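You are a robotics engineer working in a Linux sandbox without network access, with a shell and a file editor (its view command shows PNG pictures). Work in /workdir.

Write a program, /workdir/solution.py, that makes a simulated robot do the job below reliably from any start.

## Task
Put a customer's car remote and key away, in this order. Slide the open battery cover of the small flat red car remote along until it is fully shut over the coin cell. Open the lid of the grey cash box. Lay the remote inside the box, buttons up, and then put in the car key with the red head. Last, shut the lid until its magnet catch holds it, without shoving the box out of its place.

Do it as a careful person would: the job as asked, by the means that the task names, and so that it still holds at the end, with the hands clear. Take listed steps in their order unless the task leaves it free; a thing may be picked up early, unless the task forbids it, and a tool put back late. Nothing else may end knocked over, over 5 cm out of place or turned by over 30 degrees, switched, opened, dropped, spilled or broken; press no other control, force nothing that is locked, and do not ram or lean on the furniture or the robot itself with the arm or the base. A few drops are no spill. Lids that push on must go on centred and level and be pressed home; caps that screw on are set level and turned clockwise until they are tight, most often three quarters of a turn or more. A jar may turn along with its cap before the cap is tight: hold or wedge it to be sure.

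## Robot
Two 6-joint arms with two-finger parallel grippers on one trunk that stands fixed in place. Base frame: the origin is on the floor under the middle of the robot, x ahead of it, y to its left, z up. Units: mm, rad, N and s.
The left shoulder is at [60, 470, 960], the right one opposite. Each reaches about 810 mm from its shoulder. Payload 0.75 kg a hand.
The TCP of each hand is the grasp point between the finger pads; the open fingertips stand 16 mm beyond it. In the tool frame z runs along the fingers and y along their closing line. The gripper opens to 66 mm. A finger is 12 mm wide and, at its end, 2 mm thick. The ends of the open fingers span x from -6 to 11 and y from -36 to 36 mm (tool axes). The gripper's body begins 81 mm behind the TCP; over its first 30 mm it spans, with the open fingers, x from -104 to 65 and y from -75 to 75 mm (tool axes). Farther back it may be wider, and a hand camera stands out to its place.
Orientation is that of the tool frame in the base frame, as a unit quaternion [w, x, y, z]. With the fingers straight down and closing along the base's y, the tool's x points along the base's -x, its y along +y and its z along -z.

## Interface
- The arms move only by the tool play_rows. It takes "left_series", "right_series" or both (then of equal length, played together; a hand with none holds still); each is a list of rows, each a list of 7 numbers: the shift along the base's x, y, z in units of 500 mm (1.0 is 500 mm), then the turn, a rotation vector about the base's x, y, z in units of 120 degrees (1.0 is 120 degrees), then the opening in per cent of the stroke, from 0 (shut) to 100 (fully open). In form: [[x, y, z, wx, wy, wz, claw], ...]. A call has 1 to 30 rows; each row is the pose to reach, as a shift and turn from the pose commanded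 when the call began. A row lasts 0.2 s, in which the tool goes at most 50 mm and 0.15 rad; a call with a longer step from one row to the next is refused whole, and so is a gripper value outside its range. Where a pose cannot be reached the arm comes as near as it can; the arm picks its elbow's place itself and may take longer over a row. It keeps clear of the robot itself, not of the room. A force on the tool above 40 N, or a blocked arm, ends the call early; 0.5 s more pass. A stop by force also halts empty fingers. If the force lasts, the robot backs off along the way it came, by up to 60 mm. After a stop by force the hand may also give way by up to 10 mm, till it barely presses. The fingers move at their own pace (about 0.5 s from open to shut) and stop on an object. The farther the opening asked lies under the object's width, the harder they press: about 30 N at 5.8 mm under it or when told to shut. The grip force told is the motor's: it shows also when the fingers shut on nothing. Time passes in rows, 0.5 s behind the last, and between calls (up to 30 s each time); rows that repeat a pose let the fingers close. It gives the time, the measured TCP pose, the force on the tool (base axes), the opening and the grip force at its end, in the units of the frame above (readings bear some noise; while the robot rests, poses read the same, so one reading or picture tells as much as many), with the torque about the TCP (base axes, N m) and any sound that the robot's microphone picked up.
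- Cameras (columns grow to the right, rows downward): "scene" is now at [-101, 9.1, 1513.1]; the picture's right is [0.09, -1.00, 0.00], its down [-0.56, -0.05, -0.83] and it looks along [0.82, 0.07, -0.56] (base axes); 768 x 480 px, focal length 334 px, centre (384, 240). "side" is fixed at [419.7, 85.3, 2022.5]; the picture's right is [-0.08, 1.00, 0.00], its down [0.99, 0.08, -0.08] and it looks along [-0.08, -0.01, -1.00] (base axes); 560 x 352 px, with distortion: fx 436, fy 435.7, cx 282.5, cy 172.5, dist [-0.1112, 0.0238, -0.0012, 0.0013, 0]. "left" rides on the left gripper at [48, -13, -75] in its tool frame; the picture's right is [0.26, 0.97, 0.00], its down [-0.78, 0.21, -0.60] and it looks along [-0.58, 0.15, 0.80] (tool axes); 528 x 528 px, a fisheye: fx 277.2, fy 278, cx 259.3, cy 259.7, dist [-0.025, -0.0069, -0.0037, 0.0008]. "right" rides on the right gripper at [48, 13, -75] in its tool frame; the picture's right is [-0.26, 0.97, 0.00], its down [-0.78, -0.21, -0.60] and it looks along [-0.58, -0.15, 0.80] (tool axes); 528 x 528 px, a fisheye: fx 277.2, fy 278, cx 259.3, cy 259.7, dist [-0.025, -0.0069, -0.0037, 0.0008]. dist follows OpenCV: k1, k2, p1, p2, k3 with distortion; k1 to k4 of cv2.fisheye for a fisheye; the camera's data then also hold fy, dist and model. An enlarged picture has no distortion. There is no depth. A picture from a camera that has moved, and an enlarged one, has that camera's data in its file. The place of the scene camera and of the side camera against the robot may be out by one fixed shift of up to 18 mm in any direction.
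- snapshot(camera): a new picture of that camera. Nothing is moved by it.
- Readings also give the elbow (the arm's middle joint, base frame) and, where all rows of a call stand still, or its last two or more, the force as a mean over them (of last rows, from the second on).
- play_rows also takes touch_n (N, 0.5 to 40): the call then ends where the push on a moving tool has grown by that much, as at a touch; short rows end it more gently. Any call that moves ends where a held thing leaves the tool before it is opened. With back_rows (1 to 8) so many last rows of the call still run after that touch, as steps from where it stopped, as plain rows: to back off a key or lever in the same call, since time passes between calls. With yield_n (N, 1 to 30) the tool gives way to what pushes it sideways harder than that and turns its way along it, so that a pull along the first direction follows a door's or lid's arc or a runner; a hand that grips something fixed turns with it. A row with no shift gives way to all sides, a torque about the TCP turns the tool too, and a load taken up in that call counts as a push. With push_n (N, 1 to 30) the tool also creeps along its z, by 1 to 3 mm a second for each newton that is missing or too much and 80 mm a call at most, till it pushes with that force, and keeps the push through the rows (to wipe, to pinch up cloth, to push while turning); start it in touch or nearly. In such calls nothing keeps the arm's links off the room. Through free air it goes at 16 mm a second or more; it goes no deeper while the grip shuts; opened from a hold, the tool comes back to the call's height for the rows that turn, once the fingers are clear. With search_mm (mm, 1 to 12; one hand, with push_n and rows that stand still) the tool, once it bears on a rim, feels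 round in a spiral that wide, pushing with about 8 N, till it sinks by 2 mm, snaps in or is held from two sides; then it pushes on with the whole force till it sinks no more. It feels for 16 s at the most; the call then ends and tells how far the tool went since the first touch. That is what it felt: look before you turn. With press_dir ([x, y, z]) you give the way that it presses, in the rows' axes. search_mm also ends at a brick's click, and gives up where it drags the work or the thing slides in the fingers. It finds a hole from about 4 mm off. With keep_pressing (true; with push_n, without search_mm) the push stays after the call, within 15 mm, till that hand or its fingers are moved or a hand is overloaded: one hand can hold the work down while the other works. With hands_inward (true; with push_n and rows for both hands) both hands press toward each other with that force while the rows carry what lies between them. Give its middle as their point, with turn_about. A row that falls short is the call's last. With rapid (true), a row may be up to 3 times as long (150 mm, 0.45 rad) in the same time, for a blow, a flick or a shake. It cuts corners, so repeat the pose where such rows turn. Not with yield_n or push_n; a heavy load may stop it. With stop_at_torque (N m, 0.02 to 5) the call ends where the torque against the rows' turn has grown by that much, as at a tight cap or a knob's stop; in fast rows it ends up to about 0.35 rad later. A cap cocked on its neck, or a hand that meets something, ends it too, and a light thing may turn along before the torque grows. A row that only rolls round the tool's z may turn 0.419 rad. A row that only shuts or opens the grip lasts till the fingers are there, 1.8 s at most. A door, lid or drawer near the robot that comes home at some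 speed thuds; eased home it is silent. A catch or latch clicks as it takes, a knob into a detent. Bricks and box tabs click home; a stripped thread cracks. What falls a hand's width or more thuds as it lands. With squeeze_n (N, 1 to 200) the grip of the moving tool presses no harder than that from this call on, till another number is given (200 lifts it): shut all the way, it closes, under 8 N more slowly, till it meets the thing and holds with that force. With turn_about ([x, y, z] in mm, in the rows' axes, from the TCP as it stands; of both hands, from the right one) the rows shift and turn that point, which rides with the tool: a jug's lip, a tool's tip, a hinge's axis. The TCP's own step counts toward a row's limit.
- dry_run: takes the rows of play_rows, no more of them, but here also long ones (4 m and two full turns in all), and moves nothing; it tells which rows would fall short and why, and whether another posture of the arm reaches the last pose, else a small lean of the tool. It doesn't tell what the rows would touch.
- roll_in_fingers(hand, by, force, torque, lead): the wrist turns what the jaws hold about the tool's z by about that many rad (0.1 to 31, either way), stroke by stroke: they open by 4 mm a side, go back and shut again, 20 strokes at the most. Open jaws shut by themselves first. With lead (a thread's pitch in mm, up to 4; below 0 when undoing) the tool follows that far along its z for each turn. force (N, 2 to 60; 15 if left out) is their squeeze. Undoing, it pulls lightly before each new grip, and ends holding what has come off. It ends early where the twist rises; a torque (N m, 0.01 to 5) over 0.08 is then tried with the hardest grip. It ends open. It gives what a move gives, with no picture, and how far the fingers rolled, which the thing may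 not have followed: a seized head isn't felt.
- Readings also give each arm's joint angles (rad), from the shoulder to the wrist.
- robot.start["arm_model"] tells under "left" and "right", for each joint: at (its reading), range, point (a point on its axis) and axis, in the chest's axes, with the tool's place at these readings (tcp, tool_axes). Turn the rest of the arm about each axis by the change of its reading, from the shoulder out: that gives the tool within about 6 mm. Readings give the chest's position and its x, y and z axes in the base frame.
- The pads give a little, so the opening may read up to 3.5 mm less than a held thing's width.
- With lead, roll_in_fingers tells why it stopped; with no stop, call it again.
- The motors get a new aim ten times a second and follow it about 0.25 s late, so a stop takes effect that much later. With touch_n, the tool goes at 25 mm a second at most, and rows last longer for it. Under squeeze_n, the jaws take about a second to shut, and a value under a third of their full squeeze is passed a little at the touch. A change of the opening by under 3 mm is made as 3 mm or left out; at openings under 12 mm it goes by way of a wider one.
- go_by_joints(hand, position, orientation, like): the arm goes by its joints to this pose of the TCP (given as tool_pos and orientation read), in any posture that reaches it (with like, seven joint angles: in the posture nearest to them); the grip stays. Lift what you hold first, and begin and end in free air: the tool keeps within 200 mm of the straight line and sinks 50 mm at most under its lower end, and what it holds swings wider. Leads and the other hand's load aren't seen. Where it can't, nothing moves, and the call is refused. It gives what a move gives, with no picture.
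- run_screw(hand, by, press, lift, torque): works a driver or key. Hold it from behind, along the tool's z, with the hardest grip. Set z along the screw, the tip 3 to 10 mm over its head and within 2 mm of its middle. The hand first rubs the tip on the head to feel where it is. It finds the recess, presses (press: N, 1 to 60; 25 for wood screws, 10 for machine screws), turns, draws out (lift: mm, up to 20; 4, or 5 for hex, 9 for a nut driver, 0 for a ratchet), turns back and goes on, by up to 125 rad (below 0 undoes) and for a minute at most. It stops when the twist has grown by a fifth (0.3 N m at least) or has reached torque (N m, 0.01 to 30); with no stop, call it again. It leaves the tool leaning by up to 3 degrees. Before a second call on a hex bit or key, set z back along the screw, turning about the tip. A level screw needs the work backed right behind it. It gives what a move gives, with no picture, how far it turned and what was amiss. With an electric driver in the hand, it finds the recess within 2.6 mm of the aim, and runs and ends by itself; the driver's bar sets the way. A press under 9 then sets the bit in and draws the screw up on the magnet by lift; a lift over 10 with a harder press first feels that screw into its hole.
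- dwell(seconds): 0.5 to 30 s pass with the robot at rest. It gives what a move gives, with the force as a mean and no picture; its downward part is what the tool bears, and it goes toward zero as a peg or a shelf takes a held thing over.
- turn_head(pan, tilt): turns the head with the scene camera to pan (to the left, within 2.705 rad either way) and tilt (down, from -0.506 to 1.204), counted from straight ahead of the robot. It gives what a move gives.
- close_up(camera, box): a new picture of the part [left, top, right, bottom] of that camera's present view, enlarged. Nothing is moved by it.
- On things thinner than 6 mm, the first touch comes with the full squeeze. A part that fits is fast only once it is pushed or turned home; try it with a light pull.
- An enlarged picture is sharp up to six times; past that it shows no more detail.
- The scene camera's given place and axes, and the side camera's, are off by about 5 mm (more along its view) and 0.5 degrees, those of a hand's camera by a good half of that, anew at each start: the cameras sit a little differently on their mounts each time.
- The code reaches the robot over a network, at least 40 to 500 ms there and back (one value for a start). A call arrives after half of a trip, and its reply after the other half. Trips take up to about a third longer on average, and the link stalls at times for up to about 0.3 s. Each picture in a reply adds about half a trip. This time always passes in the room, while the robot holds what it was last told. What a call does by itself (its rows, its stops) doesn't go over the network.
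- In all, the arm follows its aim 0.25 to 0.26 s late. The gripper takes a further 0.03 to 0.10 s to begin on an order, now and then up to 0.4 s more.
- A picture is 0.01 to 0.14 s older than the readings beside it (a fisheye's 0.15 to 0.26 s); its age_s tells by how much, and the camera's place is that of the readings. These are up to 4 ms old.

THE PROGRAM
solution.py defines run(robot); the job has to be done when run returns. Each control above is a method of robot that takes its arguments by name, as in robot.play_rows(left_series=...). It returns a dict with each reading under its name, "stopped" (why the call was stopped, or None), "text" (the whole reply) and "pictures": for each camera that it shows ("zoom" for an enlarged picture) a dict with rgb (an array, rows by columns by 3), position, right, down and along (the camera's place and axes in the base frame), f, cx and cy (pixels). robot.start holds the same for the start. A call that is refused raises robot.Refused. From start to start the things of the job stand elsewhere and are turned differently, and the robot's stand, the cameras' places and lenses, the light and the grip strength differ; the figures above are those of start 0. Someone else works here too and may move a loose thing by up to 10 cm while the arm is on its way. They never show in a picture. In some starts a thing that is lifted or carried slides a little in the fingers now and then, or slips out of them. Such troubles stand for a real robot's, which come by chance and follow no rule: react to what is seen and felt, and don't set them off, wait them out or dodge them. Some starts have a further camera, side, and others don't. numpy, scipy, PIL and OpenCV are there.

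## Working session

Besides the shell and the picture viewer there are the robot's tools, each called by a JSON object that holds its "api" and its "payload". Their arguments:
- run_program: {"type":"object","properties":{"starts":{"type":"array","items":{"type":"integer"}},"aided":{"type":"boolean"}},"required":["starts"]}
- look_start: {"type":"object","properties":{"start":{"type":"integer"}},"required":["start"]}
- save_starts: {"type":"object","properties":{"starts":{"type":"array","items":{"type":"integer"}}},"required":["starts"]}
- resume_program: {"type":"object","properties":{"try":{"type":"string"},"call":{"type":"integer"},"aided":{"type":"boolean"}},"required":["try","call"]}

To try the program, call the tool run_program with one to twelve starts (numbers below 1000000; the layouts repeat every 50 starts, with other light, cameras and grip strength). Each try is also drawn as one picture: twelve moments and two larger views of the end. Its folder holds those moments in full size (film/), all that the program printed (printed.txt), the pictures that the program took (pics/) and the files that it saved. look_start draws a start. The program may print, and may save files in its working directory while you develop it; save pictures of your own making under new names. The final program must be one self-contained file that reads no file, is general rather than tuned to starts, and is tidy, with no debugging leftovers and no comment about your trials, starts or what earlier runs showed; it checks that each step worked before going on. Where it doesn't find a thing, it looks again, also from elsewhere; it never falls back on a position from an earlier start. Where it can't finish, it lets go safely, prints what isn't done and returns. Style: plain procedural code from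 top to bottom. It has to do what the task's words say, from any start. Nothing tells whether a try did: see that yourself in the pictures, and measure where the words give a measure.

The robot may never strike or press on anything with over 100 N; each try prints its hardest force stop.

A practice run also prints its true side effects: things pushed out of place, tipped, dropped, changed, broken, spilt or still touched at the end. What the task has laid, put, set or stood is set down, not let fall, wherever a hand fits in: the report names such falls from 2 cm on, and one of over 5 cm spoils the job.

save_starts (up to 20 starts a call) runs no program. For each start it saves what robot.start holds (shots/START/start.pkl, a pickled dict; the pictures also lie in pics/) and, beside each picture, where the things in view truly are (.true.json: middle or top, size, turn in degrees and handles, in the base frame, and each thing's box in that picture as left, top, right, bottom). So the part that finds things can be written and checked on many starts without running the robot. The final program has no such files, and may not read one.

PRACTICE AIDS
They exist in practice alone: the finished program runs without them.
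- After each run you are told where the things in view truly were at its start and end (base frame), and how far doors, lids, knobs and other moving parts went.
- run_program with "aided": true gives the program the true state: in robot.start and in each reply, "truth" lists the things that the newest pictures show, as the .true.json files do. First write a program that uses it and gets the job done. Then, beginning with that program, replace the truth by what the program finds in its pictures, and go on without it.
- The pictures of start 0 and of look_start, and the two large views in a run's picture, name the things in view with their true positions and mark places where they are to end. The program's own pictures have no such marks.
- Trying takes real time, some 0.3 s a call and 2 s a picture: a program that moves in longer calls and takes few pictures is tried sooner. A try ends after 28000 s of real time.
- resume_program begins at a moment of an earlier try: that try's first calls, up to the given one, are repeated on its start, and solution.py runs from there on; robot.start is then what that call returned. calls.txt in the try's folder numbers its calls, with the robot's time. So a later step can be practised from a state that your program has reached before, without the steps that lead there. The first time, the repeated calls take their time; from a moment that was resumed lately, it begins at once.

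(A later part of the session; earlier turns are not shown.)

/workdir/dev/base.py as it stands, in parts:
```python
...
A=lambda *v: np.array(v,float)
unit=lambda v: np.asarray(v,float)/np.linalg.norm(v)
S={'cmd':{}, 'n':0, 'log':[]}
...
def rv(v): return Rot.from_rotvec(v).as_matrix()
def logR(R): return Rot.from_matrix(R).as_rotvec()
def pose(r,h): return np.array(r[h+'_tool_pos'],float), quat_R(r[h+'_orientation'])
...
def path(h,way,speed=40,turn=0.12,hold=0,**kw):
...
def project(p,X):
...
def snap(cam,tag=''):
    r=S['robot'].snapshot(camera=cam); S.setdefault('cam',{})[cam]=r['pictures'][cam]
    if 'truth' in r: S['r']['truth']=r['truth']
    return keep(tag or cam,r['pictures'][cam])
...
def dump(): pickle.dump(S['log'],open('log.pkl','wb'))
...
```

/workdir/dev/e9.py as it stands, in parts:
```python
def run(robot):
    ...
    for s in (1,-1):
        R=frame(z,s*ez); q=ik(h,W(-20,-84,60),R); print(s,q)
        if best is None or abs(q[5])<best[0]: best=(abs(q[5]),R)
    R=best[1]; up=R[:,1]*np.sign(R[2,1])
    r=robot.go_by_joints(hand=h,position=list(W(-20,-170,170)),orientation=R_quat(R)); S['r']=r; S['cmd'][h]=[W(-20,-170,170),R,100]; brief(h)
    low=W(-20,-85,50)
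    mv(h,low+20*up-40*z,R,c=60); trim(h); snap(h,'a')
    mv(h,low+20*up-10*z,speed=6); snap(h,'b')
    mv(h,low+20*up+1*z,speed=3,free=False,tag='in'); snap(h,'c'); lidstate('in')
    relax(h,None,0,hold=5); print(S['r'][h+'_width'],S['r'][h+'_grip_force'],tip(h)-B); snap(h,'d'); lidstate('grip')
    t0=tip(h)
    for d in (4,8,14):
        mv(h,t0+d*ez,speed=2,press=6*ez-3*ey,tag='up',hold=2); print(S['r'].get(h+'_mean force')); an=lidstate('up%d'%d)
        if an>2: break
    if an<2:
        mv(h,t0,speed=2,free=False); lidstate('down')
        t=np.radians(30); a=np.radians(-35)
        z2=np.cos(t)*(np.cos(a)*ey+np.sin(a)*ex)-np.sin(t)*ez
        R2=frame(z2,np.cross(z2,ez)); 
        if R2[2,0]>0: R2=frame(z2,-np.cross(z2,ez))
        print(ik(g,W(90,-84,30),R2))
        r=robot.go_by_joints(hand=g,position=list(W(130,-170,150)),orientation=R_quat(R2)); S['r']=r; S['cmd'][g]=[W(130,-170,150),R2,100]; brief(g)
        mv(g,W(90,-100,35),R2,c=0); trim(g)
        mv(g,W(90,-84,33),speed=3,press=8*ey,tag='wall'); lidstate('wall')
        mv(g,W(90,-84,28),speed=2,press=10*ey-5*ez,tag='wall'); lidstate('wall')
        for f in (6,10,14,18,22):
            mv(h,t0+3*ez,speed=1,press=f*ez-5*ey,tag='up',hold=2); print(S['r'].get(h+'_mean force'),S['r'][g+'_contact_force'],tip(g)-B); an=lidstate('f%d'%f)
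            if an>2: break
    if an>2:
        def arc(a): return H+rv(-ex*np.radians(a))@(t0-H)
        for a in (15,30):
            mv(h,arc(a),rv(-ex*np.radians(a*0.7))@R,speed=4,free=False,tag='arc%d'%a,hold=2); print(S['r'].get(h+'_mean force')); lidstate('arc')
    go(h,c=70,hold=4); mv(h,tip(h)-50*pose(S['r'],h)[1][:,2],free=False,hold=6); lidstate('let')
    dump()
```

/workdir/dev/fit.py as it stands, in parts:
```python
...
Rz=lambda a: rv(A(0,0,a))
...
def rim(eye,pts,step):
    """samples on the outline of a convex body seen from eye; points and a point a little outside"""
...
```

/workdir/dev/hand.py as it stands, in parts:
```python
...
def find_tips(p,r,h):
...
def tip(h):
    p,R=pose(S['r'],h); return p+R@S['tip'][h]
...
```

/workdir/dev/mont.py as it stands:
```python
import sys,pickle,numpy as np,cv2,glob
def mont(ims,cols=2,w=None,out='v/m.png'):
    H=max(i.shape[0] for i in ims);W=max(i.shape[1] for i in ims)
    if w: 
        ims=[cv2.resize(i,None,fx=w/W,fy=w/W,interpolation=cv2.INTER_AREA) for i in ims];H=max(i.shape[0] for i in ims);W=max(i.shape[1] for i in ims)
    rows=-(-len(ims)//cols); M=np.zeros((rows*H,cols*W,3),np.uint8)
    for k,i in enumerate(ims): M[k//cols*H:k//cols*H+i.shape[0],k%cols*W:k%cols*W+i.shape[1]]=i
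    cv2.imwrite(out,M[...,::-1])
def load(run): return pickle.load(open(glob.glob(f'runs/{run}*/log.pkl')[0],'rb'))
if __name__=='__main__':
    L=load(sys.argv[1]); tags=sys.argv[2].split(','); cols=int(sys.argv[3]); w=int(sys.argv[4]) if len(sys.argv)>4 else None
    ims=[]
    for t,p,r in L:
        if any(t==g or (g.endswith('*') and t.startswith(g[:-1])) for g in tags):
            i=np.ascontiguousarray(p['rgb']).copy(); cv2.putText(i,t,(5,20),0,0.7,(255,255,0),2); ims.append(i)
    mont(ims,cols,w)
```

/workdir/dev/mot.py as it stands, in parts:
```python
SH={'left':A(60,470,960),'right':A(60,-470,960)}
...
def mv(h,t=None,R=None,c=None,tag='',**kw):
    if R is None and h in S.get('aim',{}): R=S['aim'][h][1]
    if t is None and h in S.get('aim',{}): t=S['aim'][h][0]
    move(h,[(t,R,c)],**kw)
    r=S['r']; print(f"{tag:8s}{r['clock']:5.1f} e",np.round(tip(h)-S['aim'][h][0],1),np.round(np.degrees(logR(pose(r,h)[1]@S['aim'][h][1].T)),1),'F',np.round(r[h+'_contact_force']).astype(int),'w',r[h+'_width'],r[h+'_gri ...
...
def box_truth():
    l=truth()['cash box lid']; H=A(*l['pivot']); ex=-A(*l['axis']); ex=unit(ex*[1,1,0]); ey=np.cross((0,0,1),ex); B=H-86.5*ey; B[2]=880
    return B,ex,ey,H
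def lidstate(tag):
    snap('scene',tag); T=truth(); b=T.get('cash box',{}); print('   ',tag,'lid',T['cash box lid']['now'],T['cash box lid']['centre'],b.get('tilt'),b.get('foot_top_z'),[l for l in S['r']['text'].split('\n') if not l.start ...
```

View /workdir/v/m.png

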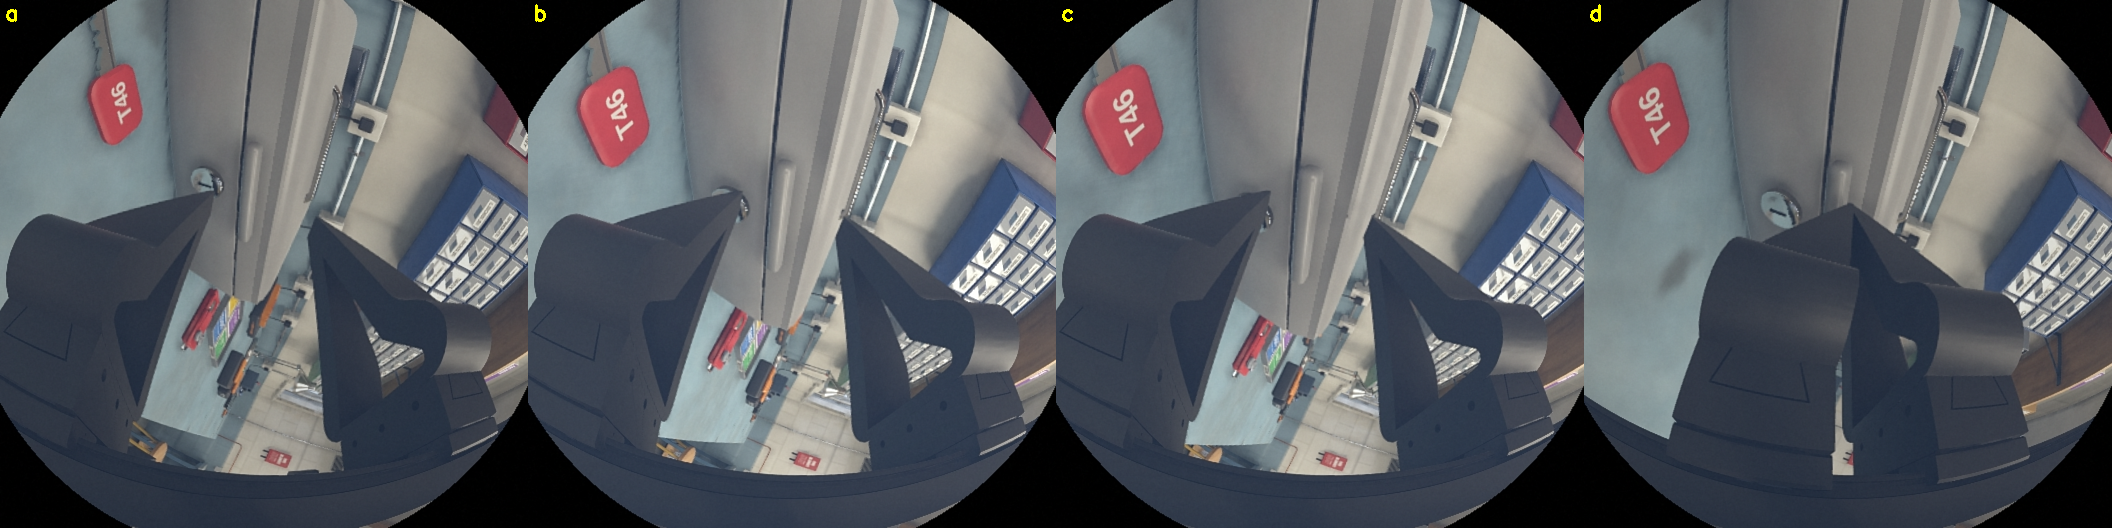

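```bash
cd /workdir; python3 - <<'E'
s=open('dev/e9.py').read()
s=s.replace("""mv(h,low+20*up+1*z,speed=3,free=False,tag='in'); snap(h,'c'); lidstate('in')""",
"""for d in (6,10,14,18):
        mv(h,low+20*up+d*z+2*ez,speed=3,free=False,tag='in'); lidstate('in')
        if (box_truth()[0]-B)@ey>0.9: break
    snap(h,'c'); B,ex,ey,H=box_truth()""")
s=s.replace("press=6*ez-3*ey","press=4*ez-2*ey").replace("W(90,-100,35)","W(70,-95,35)").replace("W(90,-84,33),speed=3,press=8*ey","W(70,-80,33),speed=3,press=5*ey").replace("W(90,-84,28),speed=2,press=10*ey-5*ez","W(70,-80,30),speed=2,press=8*ey-4*ez")
s=s.replace("for f in (6,10,14,18,22)","for f in (6,9,12,15)")
s=s.replace("    t0=tip(h)\n","    t0=tip(h)\n    if S['r'][h+'_width']<3: dump(); return\n")
open('dev/e9.py','w').write(s)
E
cat dev/base.py dev/fit.py dev/hand.py dev/mot.py dev/e9.py > solution.py
```

```text
(no output)
```

{"api": "run_program", "payload": {"starts": [6], "aided": true}}

```text
start 6: the program ran to its end; ended at 67 s after 52 calls; force stops 0; side effects: none; picture: runs/016_start6/film.png
truly, at the start (base frame, mm): red car remote battery cover middle [445.0, -147.0, 894.0], slid to 24.0 (shut 0.0, open 24.0); cash box lid middle [518.0, 80.0, 956.0], turned to -0.0 degrees (shut 0.0, open 105.0); red car remote middle [446.0, -147.0, 886.0], turned -84.0 degrees; car key middle [399.0, 161.0, 883.0], turned 99.0 degrees; blister pack middle [451.0, 429.0, 884.0], turned -88.0 degrees; blister pack middle [450.0, 519.0, 884.0], turned -87.0 degrees; blister pack middle [451.0, 609.0, 884.0], turned -91.0 degrees; access card middle [497.0, -372.0, 883.0], turned -91.0 degrees; battery pack middle [520.0, -620.0, 906.0], turned -82.0 degrees; card tray middle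 [530.0, -320.0, 886.0], turned -90.0 degrees; access card middle [563.0, -372.0, 883.0], turned -89.0 degrees; access card middle [497.0, -268.0, 883.0], turned -91.0 degrees; battery pack middle [510.0, -730.0, 906.0], turned -95.0 degrees; red car remote unlock button middle [423.0, -159.0, 896.0], slid to -0.0 (shut 0.0, open 2.0); access card middle [563.0, -268.0, 883.0], turned -90.0 degrees; red car remote lock button middle [421.0, -140.0, 896.0], slid to -0.0 (shut 0.0, open 2.0)
truly, at the end (base frame, mm): red car remote battery cover middle [445.0, -147.0, 894.0], slid to 24.0 (shut 0.0, open 24.0); cash box lid middle [535.0, 80.0, 956.0], turned to -0.0 degrees (shut 0.0, open 105.0); red car remote middle [446.0, -147.0, 886.0], turned -84.0 degrees; car key middle [399.0, 161.0, 883.0], turned 99.0 degrees; cash box middle [537.0, 80.0, 907.0], turned -93.0 degrees; red car remote lock button middle [421.0, -140.0, 896.0], slid to -0.0 (shut 0.0, open 2.0); coin cell middle [468.0, -145.0, 890.0], turned -84.0 degrees; red car remote unlock button middle [423.0, -159.0, 896.0], slid to -0.0 (shut 0.0, open 2.0); electronics bench cards drawer middle [426.0, -100.0, 758.0], slid to 0.0 (shut 0.0, open 330.0); access card middle [497.0, -268.0, 883.0], turned -91.0 degrees; access card middle [563.0, -268.0, 883.0], turned -90.0 degrees; label printer print button middle [736.0, 64.0, 933.0], slid to -0.0 (shut 0.0, open 2.0); card tray middle [530.0, -320.0, 886.0], turned -90.0 degrees; label printer middle [751.0, 100.0, 922.0], turned -91.0 degrees; blister pack middle [451.0, 429.0, 884.0], turned -88.0 degrees; access card middle [497.0, -372.0, 883.0], turned -91.0 degrees
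truly, parts that move: red car remote battery cover slides from 0 (shut) to 24 (open) mm: 24 at the start, 24 to 24 on the way, 24 at the end; cash box lid turns from 0 (shut) to 105 (open) degrees: -0 at the start, -0 to 0.1 on the way, -0 at the end; red car remote unlock button slides from 0 (shut) to 2 (open) mm: -0 at the start, -0 to -0 on the way, -0 at the end; red car remote lock button slides from 0 (shut) to 2 (open) mm: -0 at the start, -0 to -0 on the way, -0 at the end; electronics bench cards drawer slides from 0 (shut) to 330 (open) mm: 0 at the start, 0 to 0 on the way, 0 at the end; label printer print button slides from 0 (shut) to 2 (open) mm: -0 at the start, -0 to -0 on the way, -0 at the end
-0.0 [525.0, 78.0, 956.0] 0 [880.0, 933.0] []
up       20.2 e [-1.4 -1.1 -0.5] [ 0.2 -0.1 -0.1] F [  2   0 -14] w 10.0 23.0 
[0.94, 0.07, -15.18]
    up4 lid 0.1 [530.0, 77.0, 962.0] 4 [880.0, 945.0] []
up       21.9 e [-1.3 -0.6 -3.3] [ 0.2  0.1 -0.1] F [  2  -2 -17] w 10.0 23.1 
[0.77, -2.2, -16.51]
    up8 lid 0.1 [530.0, 77.0, 963.0] 5 [880.0, 946.0] []
up       23.9 e [-0.7  0.1 -4.7] [0.1 0.2 0.2] F [  1  -2 -17] w 9.8 23.2 
[-0.04, -0.99, -16.47]
    up14 lid 0.1 [531.0, 77.0, 965.0] 6 [879.0, 951.0] []
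         25.8 e [-2.4  2.1 -7.9] [-0.2  1.4  0.4] F [-3  0  2] w 9.6 23.2 
    down lid 0.1 [528.0, 77.0, 957.0] 0 [880.0, 934.0] []
[ 0.99  0.69  1.54 -1.89  0.34  2.1 ]
 right t 28.3 p [ 354.6  -52.3 1029.2] err [ 1.1 -1.3 -0.8] [-0.3  0.1 -0.5] F [-0.6, 1.0, 5.6] w 66.0 None
         30.2 e [ 6.  -1.4 -4. ] [-0.2  0.4 -0.5] F [ -8 -16   6] w 0.0 18.1 
   trim [ 3.2 -3.3 -5.2] [ 11. -13.  13. -16.   6.  15.] [-5.  9. -1.  7.  6. -1.]
   trim [ 3.3 -3.1 -4.1] [ 5. -9.  1. -7. -6.  1.] [-5.  8.  0. -2.  7. -1.]
   trim [ 2.7 -2.8 -4.4] [ 5. -8. -0.  2. -7.  1.] [ -7.   7.   4. -18.  -1.  25.]
wall     35.5 e [ 5.  -5.5  2. ] [ 0.5  0.  -1.6] F [-10 -12   3] w 0.0 18.2 
    wall lid -0.0 [533.0, 81.0, 956.0] 0 [880.0, 933.0] []
wall     37.4 e [ 3.9 -4.6 -7. ] [-0.4 -0.1 -1. ] F [-1  1  4] w 0.0 17.9 
    wall lid -0.0 [535.0, 80.0, 956.0] 0 [880.0, 933.0] []
STOP stopped in row 1 (left hand): the held thing left the tool; the commanded pose is now the measured one
up       38.4 e [ 0.6  4.2 -8.1] [ 0.8 -0.1  0.2] F [-1 -1 -2] w 0.0 16.0 
None [-0.1, -1.3, 1.1] [-76.17 -74.65  22.71]
    f6 lid -0.0 [535.0, 80.0, 956.0] 0 [880.0, 933.0] ['stopped in row 1 (left hand): the held thing left the tool; the commanded pose is now the measured one']
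up       41.7 e [-1.3 -9.9 33.8] [-1.8 -3.8 -1.1] F [  1   0 -10] w 0.0 15.9 
[0.68, -0.09, -8.77] [0.0, -1.0, 0.0] [-76.05 -74.59  22.79]
    f9 lid -0.0 [535.0, 80.0, 956.0] 0 [880.0, 933.0] []
up       50.5 e [-0.1 -7.7 46.5] [-2.6 -5.1 -1.1] F [-2  0  4] w 0.0 15.3 
[-0.88, -0.49, 3.68] [-0.6, -1.4, -0.7] [-75.95 -74.49  22.99]
    f12 lid -0.0 [535.0, 80.0, 956.0] 0 [880.0, 933.0] []
up       62.5 e [ 1.2 -8.7 55.6] [-3.1 -6.1 -0.9] F [-1  4  5] w 0.0 15.2 
[-0.66, 3.38, 4.51] [-0.5, -0.5, -0.5] [-75.95 -74.49  22.99]
    f15 lid -0.0 [535.0, 80.0, 956.0] 0 [880.0, 933.0] []
         66.6 e [ 0.7 -0.4 11.4] [-0.6 -1.2 -0.4] F [  8 -13  -3] w 45.6 0.1 
    let lid -0.0 [535.0, 80.0, 956.0] 0 [880.0, 933.0] []
```

```bash
cd /workdir; sed -n 8,24p runs/016_start6/printed.txt; python3 dev/mont.py 016 'c,d,up14,wall' 3 700
```

```text
   trim [ 0.4 -0.8  1. ] [  2.   2.   4.   7.  -4. -14.] [ 3. -2.  3. 15. -5.  0.]
   trim [ 0.4 -2.8  2.6] [ -3.   2.  -3. -15.   5.  -0.] [ -1.  -1. -12. -10.  -4.   6.]
         10.8 e [-0.7  0.4 -1.2] [-0.1  0.   0.1] F [-8 10  3] w 40.0 0.0 
in       12.9 e [-0.8  0.8 -0.1] [ 0.5 -0.1 -0.1] F [-8  9  3] w 40.0 0.0 
    in lid -0.0 [518.0, 80.0, 956.0] 0 [880.0, 933.0] []
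in       14.2 e [-0.9  0.4 -1.2] [ 0.4 -0.  -0.1] F [-8 10  3] w 40.0 0.0 
    in lid -0.0 [518.0, 80.0, 956.0] 0 [880.0, 933.0] []
in       15.4 e [-1.4  0.1 -0.6] [ 0.2 -0.1 -0.1] F [-9 11  4] w 40.2 0.7 
    in lid -0.0 [518.0, 80.0, 956.0] 0 [880.0, 933.0] []
in       16.7 e [-1.9 -1.9  0.7] [ 0.1 -0.1 -0.3] F [-11  11   5] w 40.6 1.8 
    in lid -0.0 [521.0, 79.0, 956.0] 0 [880.0, 933.0] []
29.8 22.8 [-67.86  11.21  70.01]
    grip lid -0.0 [525.0, 78.0, 956.0] 0 [880.0, 933.0] []
up       20.2 e [-1.4 -1.1 -0.5] [ 0.2 -0.1 -0.1] F [  2   0 -14] w 10.0 23.0 
[0.94, 0.07, -15.18]
    up4 lid 0.1 [530.0, 77.0, 962.0] 4 [880.0, 945.0] []
up       21.9 e [-1.3 -0.6 -3.3] [ 0.2  0.1 -0.1] F [  2  -2 -17] w 10.0 23.1 
```

View /workdir/v/m.png

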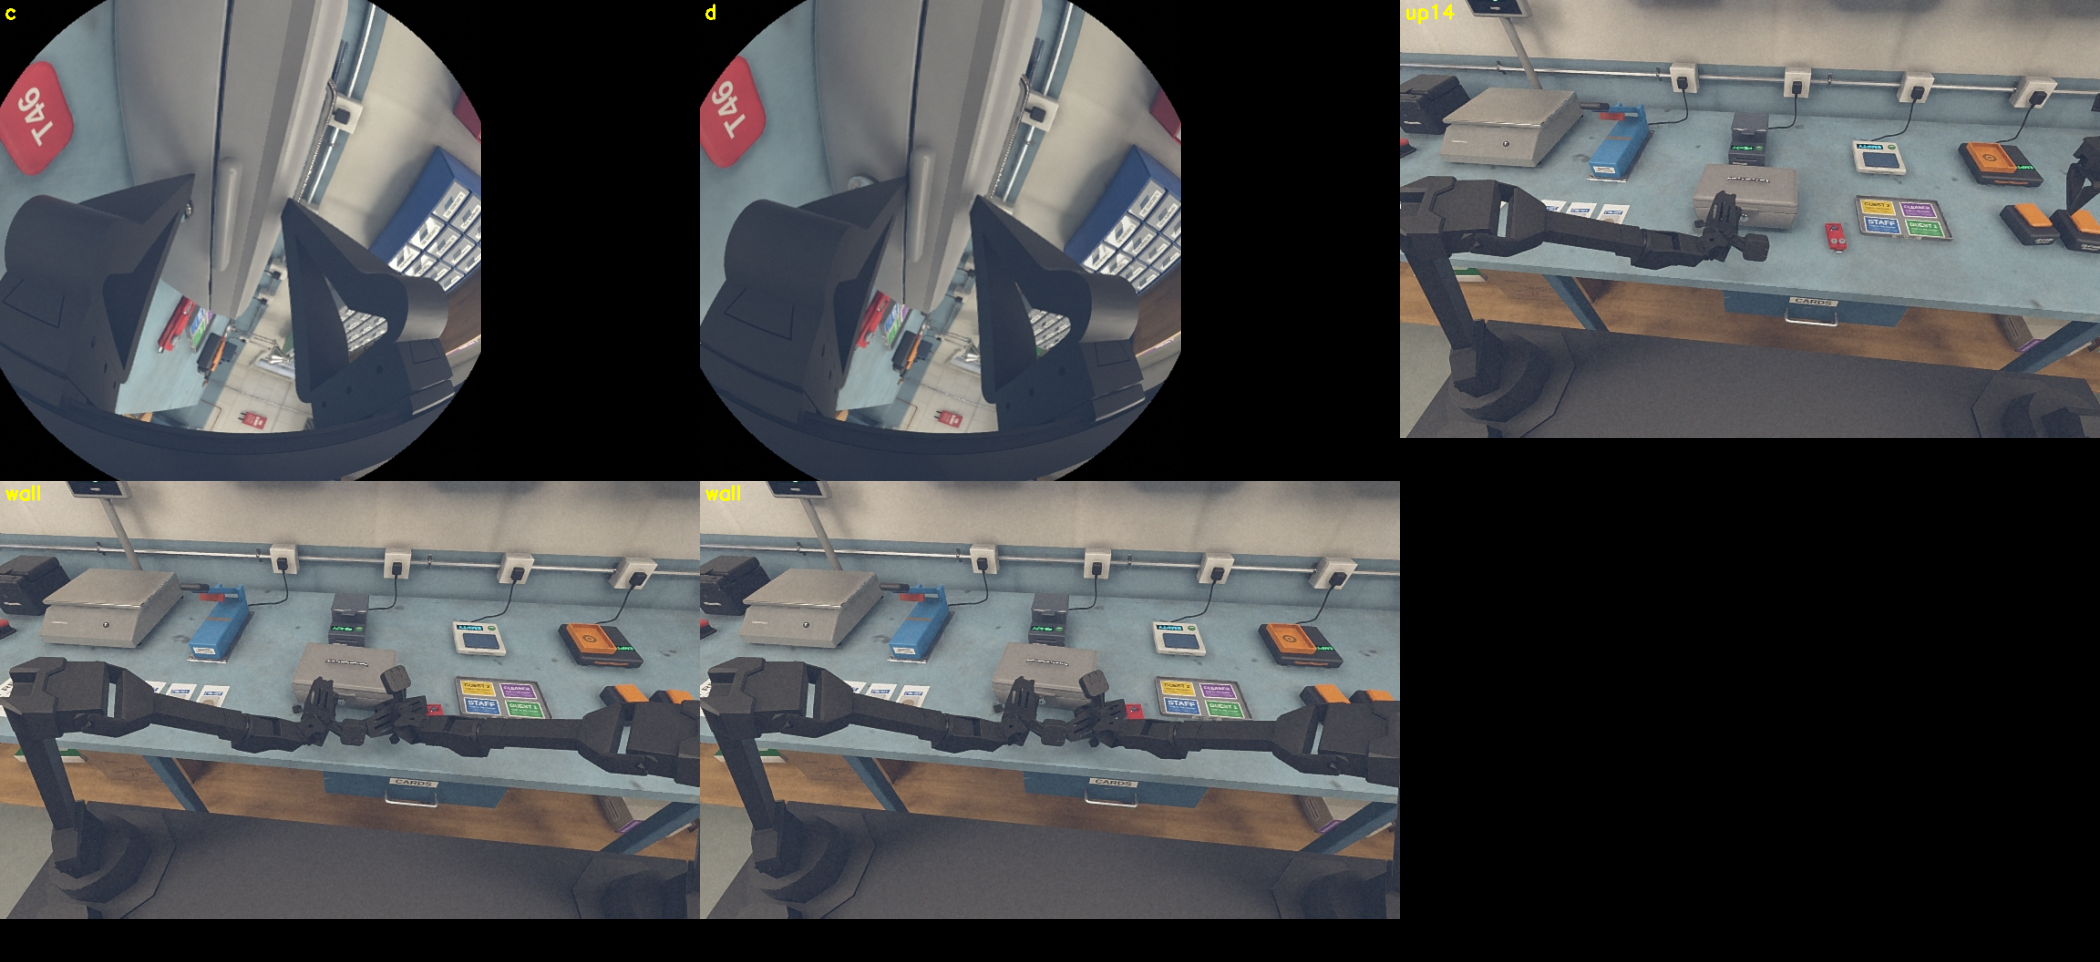

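```bash
cd /workdir; python3 - <<'E'
import sys; sys.path.insert(0,'dev')
from mont import *
L=load('007'); D={t:p for t,p,r in L}
for t in ('frontz','endz','end','s_bar','barz'): print(t,D[t]['rgb'].shape,D[t]['position'],D[t]['f'])
mont([cv2.resize(D[t]['rgb'],(1000,1000),interpolation=cv2.INTER_CUBIC) for t in ('frontz','endz')],2)
E
```

```text
frontz (528, 528, 3) [288.2  38.1 956.8] 689.7
endz (528, 528, 3) [ 402.8 -177.9  989.1] 1194.7
end (528, 528, 3) [ 402.8 -177.9  989.2] 277.2
s_bar (480, 768, 3) [-1.1130e+02  1.0000e-01  1.4925e+03] 3263.0
barz (528, 528, 3) [ 402.8 -177.9  989.1] 1414.2
```

View /workdir/v/m.png

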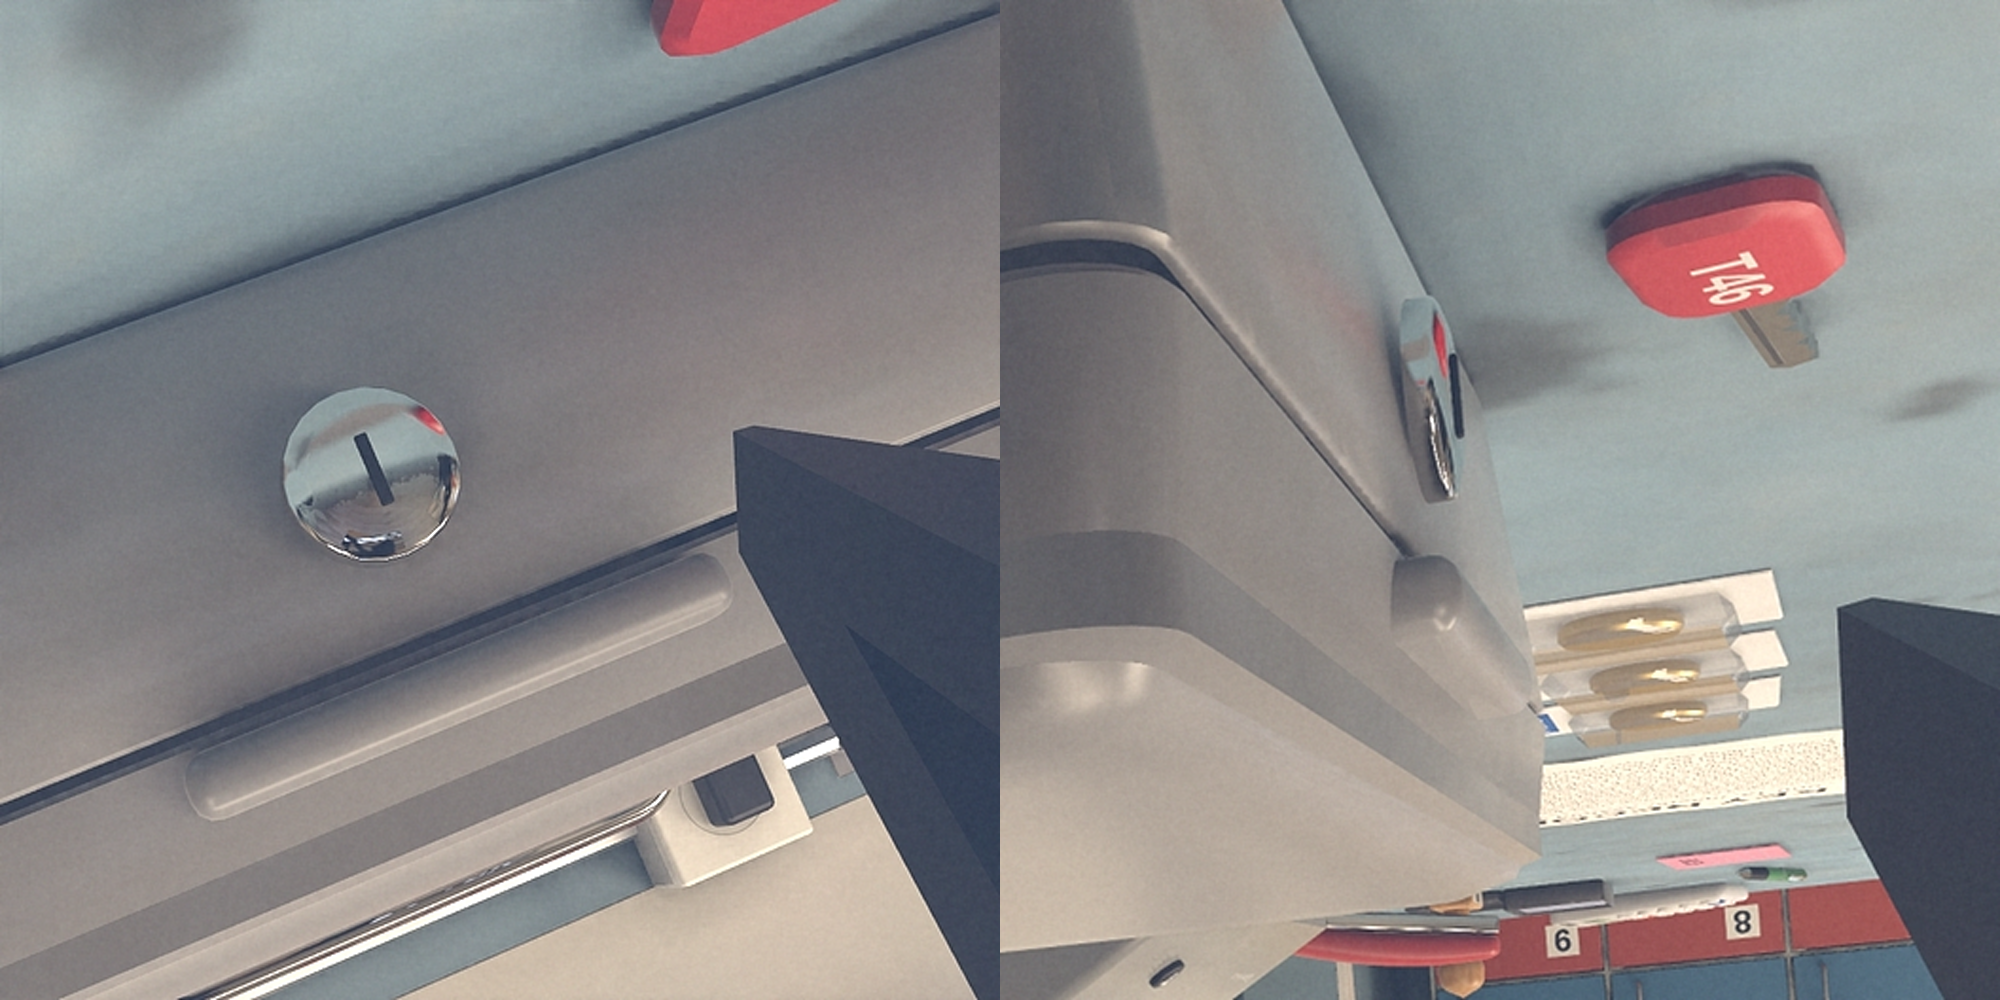

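```bash
cd /workdir; cat > dev/see.py <<'E'
def ring(hx,hy,r,z,cx=0.,cy=0.,n=5):
    a=np.linspace(0,np.pi/2,n); q=np.column_stack([hx-r+r*np.cos(a),hy-r+r*np.sin(a)])
    q=np.vstack([q*s for s in ((1,1),(1,-1),(-1,1),(-1,-1))])+[cx,cy]
    return np.column_stack([q,np.full(len(q),float(z))])
def channel(pic,name):
    if name not in pic:
        f=gaussian_filter(pic['rgb'].astype(np.float32),(.8,.8,0))+8
        pic['red']=f[...,0]-.5*(f[...,1]+f[...,2]); pic['grey']=np.log(f.mean(2))
        pic['warm']=gaussian_filter(np.log(f[...,0]/(.7*f[...,1]+.3*f[...,2])),.6)
    return pic[name]
def line(a,b,step):
    a,b=A(*a),A(*b); n=max(2,int(np.linalg.norm(b-a)/step)); t=(np.arange(n)+.5)[:,None]/n
    return a+(b-a)*t,np.tile(unit(b-a),(n,1))
def clear_view(pic,r=None,h=None):
    m=np.zeros(pic['rgb'].shape[:2],np.uint8)
    if pic.get('model')=='fisheye': cv2.circle(m,(int(pic['cx']),int(pic['cy'])),300,1,-1)
    else: m[:]=1
    if h:
        o,R=pose(r,h); w=r[h+'_width']/2
        for s in (1,-1):
            for pts in ([(6,-1,1),(-6,-1,1),(6,3,1),(-6,3,1),(13,19,-32),(-18,19,-32),(13,1,-32),(-18,1,-32)],
                        [(15,1,-30),(-18,1,-30),(15,30,-30),(-18,30,-30),(20,4,-70),(-30,4,-70),(20,42,-70),(-30,42,-70)]):
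                X=(A(*pts)+[0,w,0])*[1,s,1]+S['tip'][h]; X=(X[:,None]+np.linspace(0,1,4)[:,None,None,None]*(X[None]-X[:,None])).reshape(-1,3)
                X=X@R.T+o; X=X[(X-pic['position'])@pic['along']>0]
                cv2.fillConvexPoly(m,cv2.convexHull(project(pic,X).astype(np.int32)),0)
    pic['clear']=m
def edge_points(pic,t,R,part,reach):
    X,T,N,name,kind=part; img=channel(pic,name)
    u=project(pic,X@R.T+t); d=project(pic,(X+.1*T)@R.T+t)-u; o=project(pic,(X+.1*N)@R.T+t)-u
    n=np.column_stack([d[:,1],-d[:,0]]); n/=np.linalg.norm(n,axis=1)[:,None]+1e-12; k=np.sum(n*o,1); n*=np.sign(k)[:,None]; k=np.abs(k)*10+1e-6
    m=np.clip(reach*k,1,60)+2; s=np.arange(-int(m.max()),int(m.max())+1.)
    q=u[:,None]+s[None,:,None]*n[:,None]-.5; at=[q[...,1],q[...,0]]
    prof=map_coordinates(img,at,order=1,cval=np.nan); ok=map_coordinates(pic['clear'],at,order=0)>0
    g=-kind*np.gradient(prof,axis=1) if kind else gaussian_filter1d(prof,1.2,axis=1,order=2,mode='nearest')
    g=np.where(ok&np.isfinite(g),g,0)
    j=np.argmax((g*np.exp(-.5*(s/m[:,None])**2)*(np.abs(s)<m[:,None]))[:,1:-1],1)+1; i=np.arange(len(j))
    a,b,c=g[i,j-1],g[i,j],g[i,j+1]
    e=u+(s[j]+np.clip(.5*(a-c)/np.minimum(a-2*b+c,-1e-9),-1,1))[:,None]*n
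    seen=ok[:,len(s)//2]&((X@R.T+t-pic['position'])@pic['along']>0)
    good=seen&(b>.3*np.percentile(b[seen],80)+1e-6) if seen.any() else seen
    return X[good],e[good],n[good]/np.minimum(k[good,None],3),np.sum(seen)
def fit_pose(pic,model,t,R,reaches,sig=(30,30,30,.08,.08,.2)):
    sig=A(*sig); t0,R0=t,R
    for reach in reaches:
        E=[edge_points(pic,t,R,part,reach) for part in model((pic['position']-t)@R)]
        X,e,n=(np.vstack([x[i] for x in E]) for i in range(3))
        res=lambda d: np.sum((project(pic,X@(rv(d[3:])@R).T+t+d[:3])-e)*n,1)
        c=.25*reach
        for it in range(4):
            r=res(np.zeros(6)); J=np.column_stack([(res(1e-4*d)-r)/1e-4 for d in np.eye(6)]); w=1/(1+(r/c)**2)/c**2/4
            H=J.T@(J*w[:,None])+np.diag(sig**-2); d=-np.linalg.solve(H,J.T@(w*r)+np.r_[t-t0,logR(R@R0.T)]/sig**2)
            t,R=t+d[:3],rv(d[3:])@R
    r=res(np.zeros(6)); S['dbg']=(X,e,n,r,H)
    return t,R,np.sum(np.abs(r)<.7*reach)/max(30,sum(x[3] for x in E))
BOXG=[125,84,10,66,2,73,4.5,76,9,78.5]
def box_model(eye,g=None):
    hx,hy,r,z1,i2,z2,i3,z3,i4,z4=BOXG if g is None else g
    hull=np.vstack([ring(hx,hy,r,0),ring(hx,hy,r,z1),ring(hx-i2,hy-i2,r,z2),ring(hx-i3,hy-i3,r,z3),ring(hx-i4,hy-i4,r,z4)])
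    parts=[(*rim(eye,hull,4),'warm',1)]
    for n,a,b in (((1,0,0),(hx,-70),(hx,70)),((-1,0,0),(-hx,-70),(-hx,70)),((0,1,0),(-110,hy),(110,hy)),((0,-1,0),(-110,-hy),(110,-hy))):
        X,T=line((*a,53.5),(*b,53.5),3); d=eye-X; see=d@n>.35*np.linalg.norm(d,axis=1)
        if n[1]<0: see&=np.abs(X[:,0])>40
        if see.sum()>3: parts.append((X[see],T[see],np.tile(A(0,0,1),(see.sum(),1)),'grey',0))
    return parts
def show(pic,t,R,sc=1):
    im=cv2.resize(pic['rgb'],None,fx=sc,fy=sc,interpolation=cv2.INTER_CUBIC); X,e,n,r,H=S['dbg']
    im[cv2.resize(pic['clear'],None,fx=sc,fy=sc)==0]//=2
    for a in project(pic,X@R.T+t): cv2.circle(im,tuple(int(v) for v in a*sc),1,(0,255,0),-1)
    for a in e: cv2.circle(im,tuple(int(v) for v in a*sc),1,(255,255,0),-1)
    return im
E
cat > dev/lib.py <<'E'
import sys,glob,pickle; sys.path.insert(0,'/workdir/dev')
for f in ('base','fit','hand','mot','see'): exec(open(f'/workdir/dev/{f}.py').read())
from mont import mont,load
def start(k): return pickle.load(open(f'/workdir/shots/{k}/start.pkl','rb'))
E
cat > dev/t4.py <<'E'
from lib import *
ims=[]
for run,k,tags in (('007',6,['front','end','s_box']),('016',6,['a','b']),('011',6,['box0','box2']),('013',10,['box0'])):
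    st=start(k)
    for h in SH: find_tips(st['pictures'][h],st,h)
    for tag,p,r in load(run):
        if tag not in tags: continue
        h=min(SH,key=lambda h:np.linalg.norm(p['position']-r[h+'_tool_pos']))
        clear_view(p,r,h if p.get('model')=='fisheye' else None)
        t,R=(A(520,80,880),Rz(-np.pi/2)) if k==6 else (A(433,-70,880),Rz(np.radians(73)))
        t,R,q=fit_pose(p,box_model,t,R,(20,15,10,6,4,2,1.5,1))
        print(run,tag,t,np.degrees(logR(R@Rz(-np.arctan2(R[1,0],R[0,0])))),np.degrees(np.arctan2(R[1,0],R[0,0])),round(q,2))
        ims.append(cv2.resize(show(p,t,R),(528,528 if tag!='s_box' else 330)))
mont(ims,4)
E
python3 dev/t4.py
```

```text
tips left [ 1.44  1.11 21.42] 0.9523809523809523
tips right [-0.43  1.55 15.05] 0.9642857142857143
007 s_box [511.9   83.23 880.98] [-0.13 -0.7   0.  ] -89.98741282468694 0.64
007 front [537.91  76.99 891.08] [ 0.11 -5.31 -0.01] -90.83371821561012 0.58
007 end [526.01  93.58 895.25] [4.82 1.45 0.06] -88.2687232279016 0.29
tips left [ 1.44  1.11 21.42] 0.9523809523809523
tips right [-0.43  1.55 15.05] 0.9642857142857143
016 a [541.04  81.73 882.51] [-3.85 -2.56  0.09] -90.31039575849033 0.6
016 b [539.21  85.85 884.35] [-5.45 -3.11  0.16] -93.79328421219768 0.49
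tips left [ 1.44  1.11 21.42] 0.9523809523809523
tips right [-0.43  1.55 15.05] 0.9642857142857143
011 box0 [526.03  84.57 879.47] [0.85 1.85 0.01] -89.1981031565096 0.57
011 box2 [524.32  79.51 882.37] [1.06 2.74 0.03] -88.09739899908243 0.59
tips left [-2.17 -0.61 21.45] 0.9642857142857143
tips right [ 2.85 -2.25 21.93] 0.9880952380952381
013 box0 [428.48 -70.08 877.58] [ 0.17  1.49 -0.  ] 72.59461448886664 0.74
```

View /workdir/v/m.png

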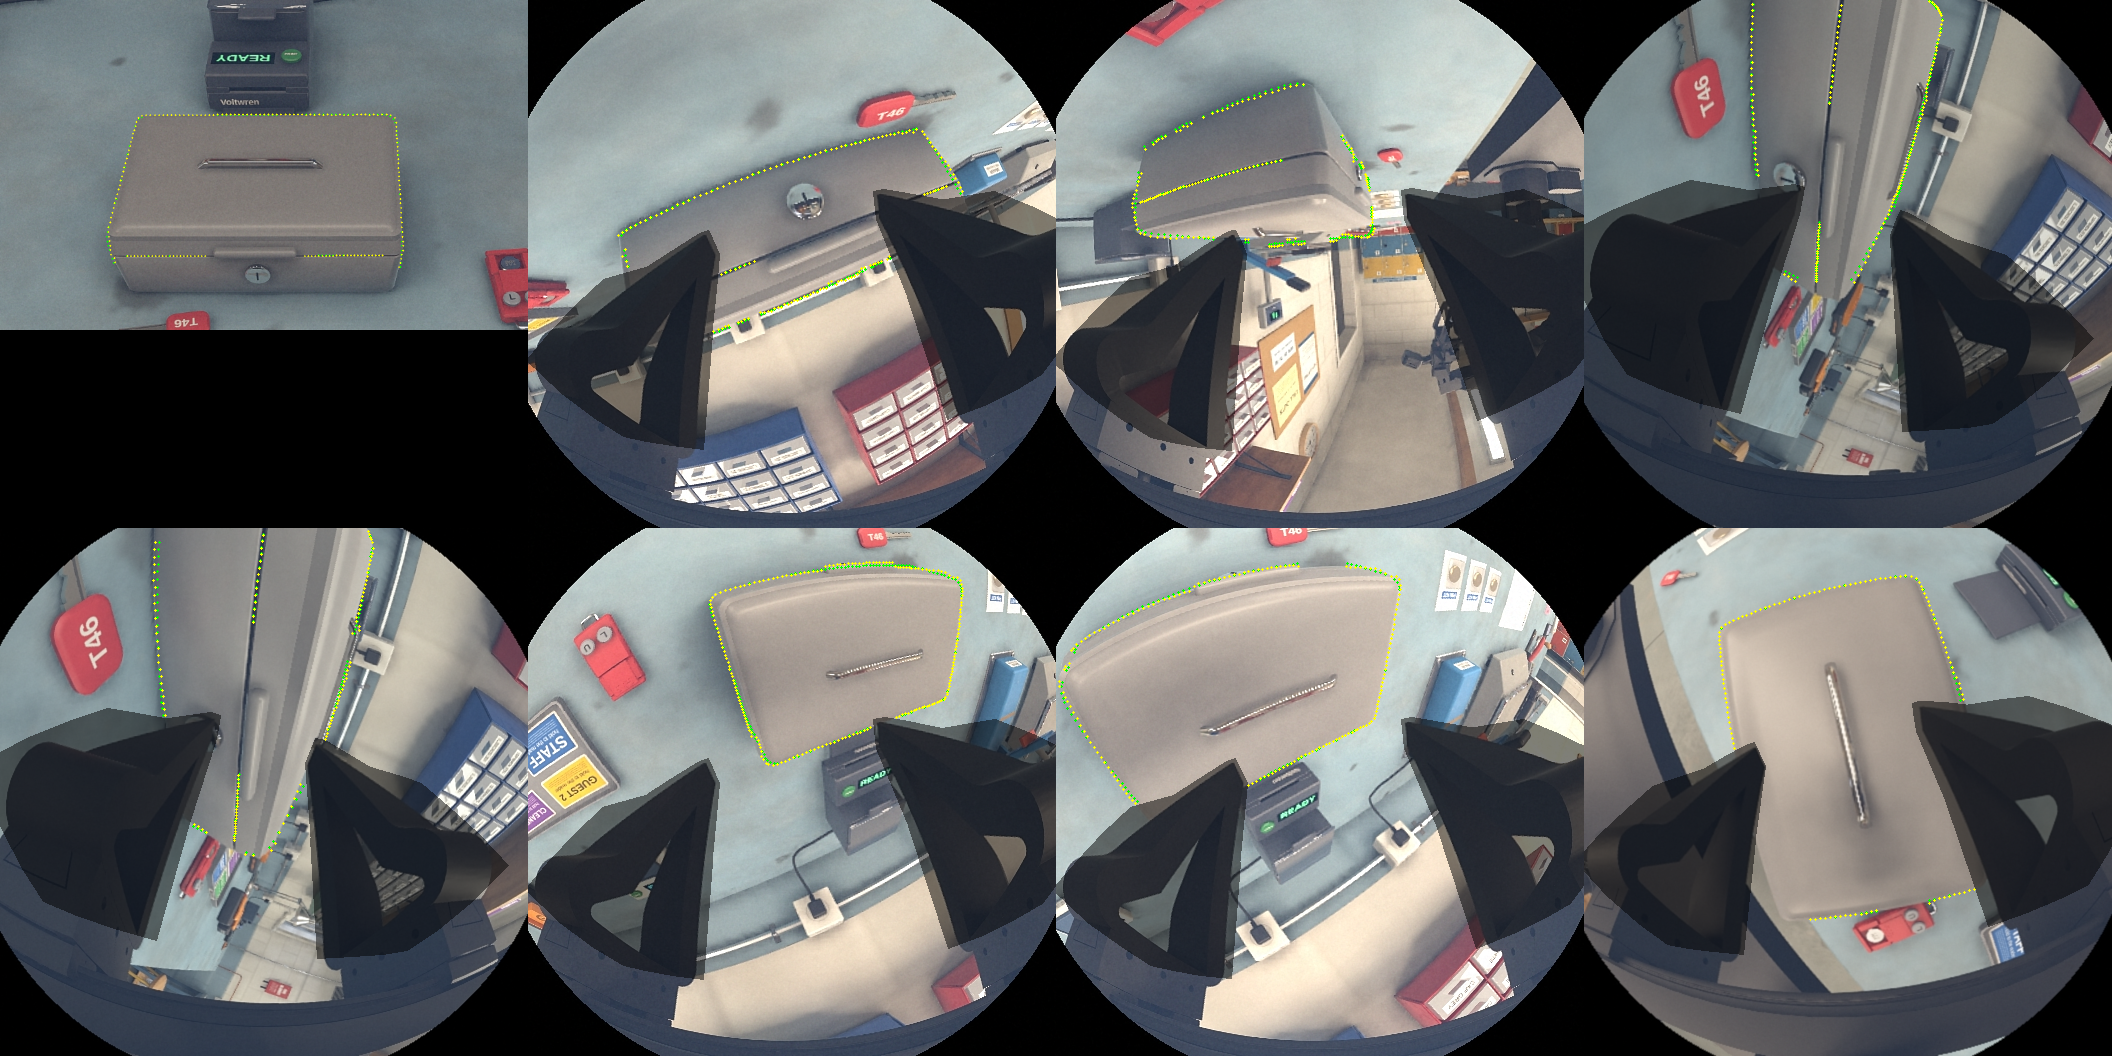

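```bash
cd /workdir; cat > dev/t5.py <<'E'
from lib import *
st=start(6)
for h in SH: find_tips(st['pictures'][h],st,h)
D={tag:(p,r) for tag,p,r in load('007')}
ims=[]
for tag in ('end','front'):
    p,r=D[tag]; clear_view(p,r,'right'); t,R=A(520,80,880),Rz(-np.pi/2)
    t,R,q=fit_pose(p,box_model,t,R,(20,15,10,6,4,2,1.5,1)); im=show(p,t,R,4)
    ims.append(im[200:1100,200:1400] if tag=='end' else im[400:1400,300:1900])
mont(ims,1)
E
python3 dev/t5.py
```

```text
tips left [ 1.44  1.11 21.42] 0.9523809523809523
tips right [-0.43  1.55 15.05] 0.9642857142857143
```

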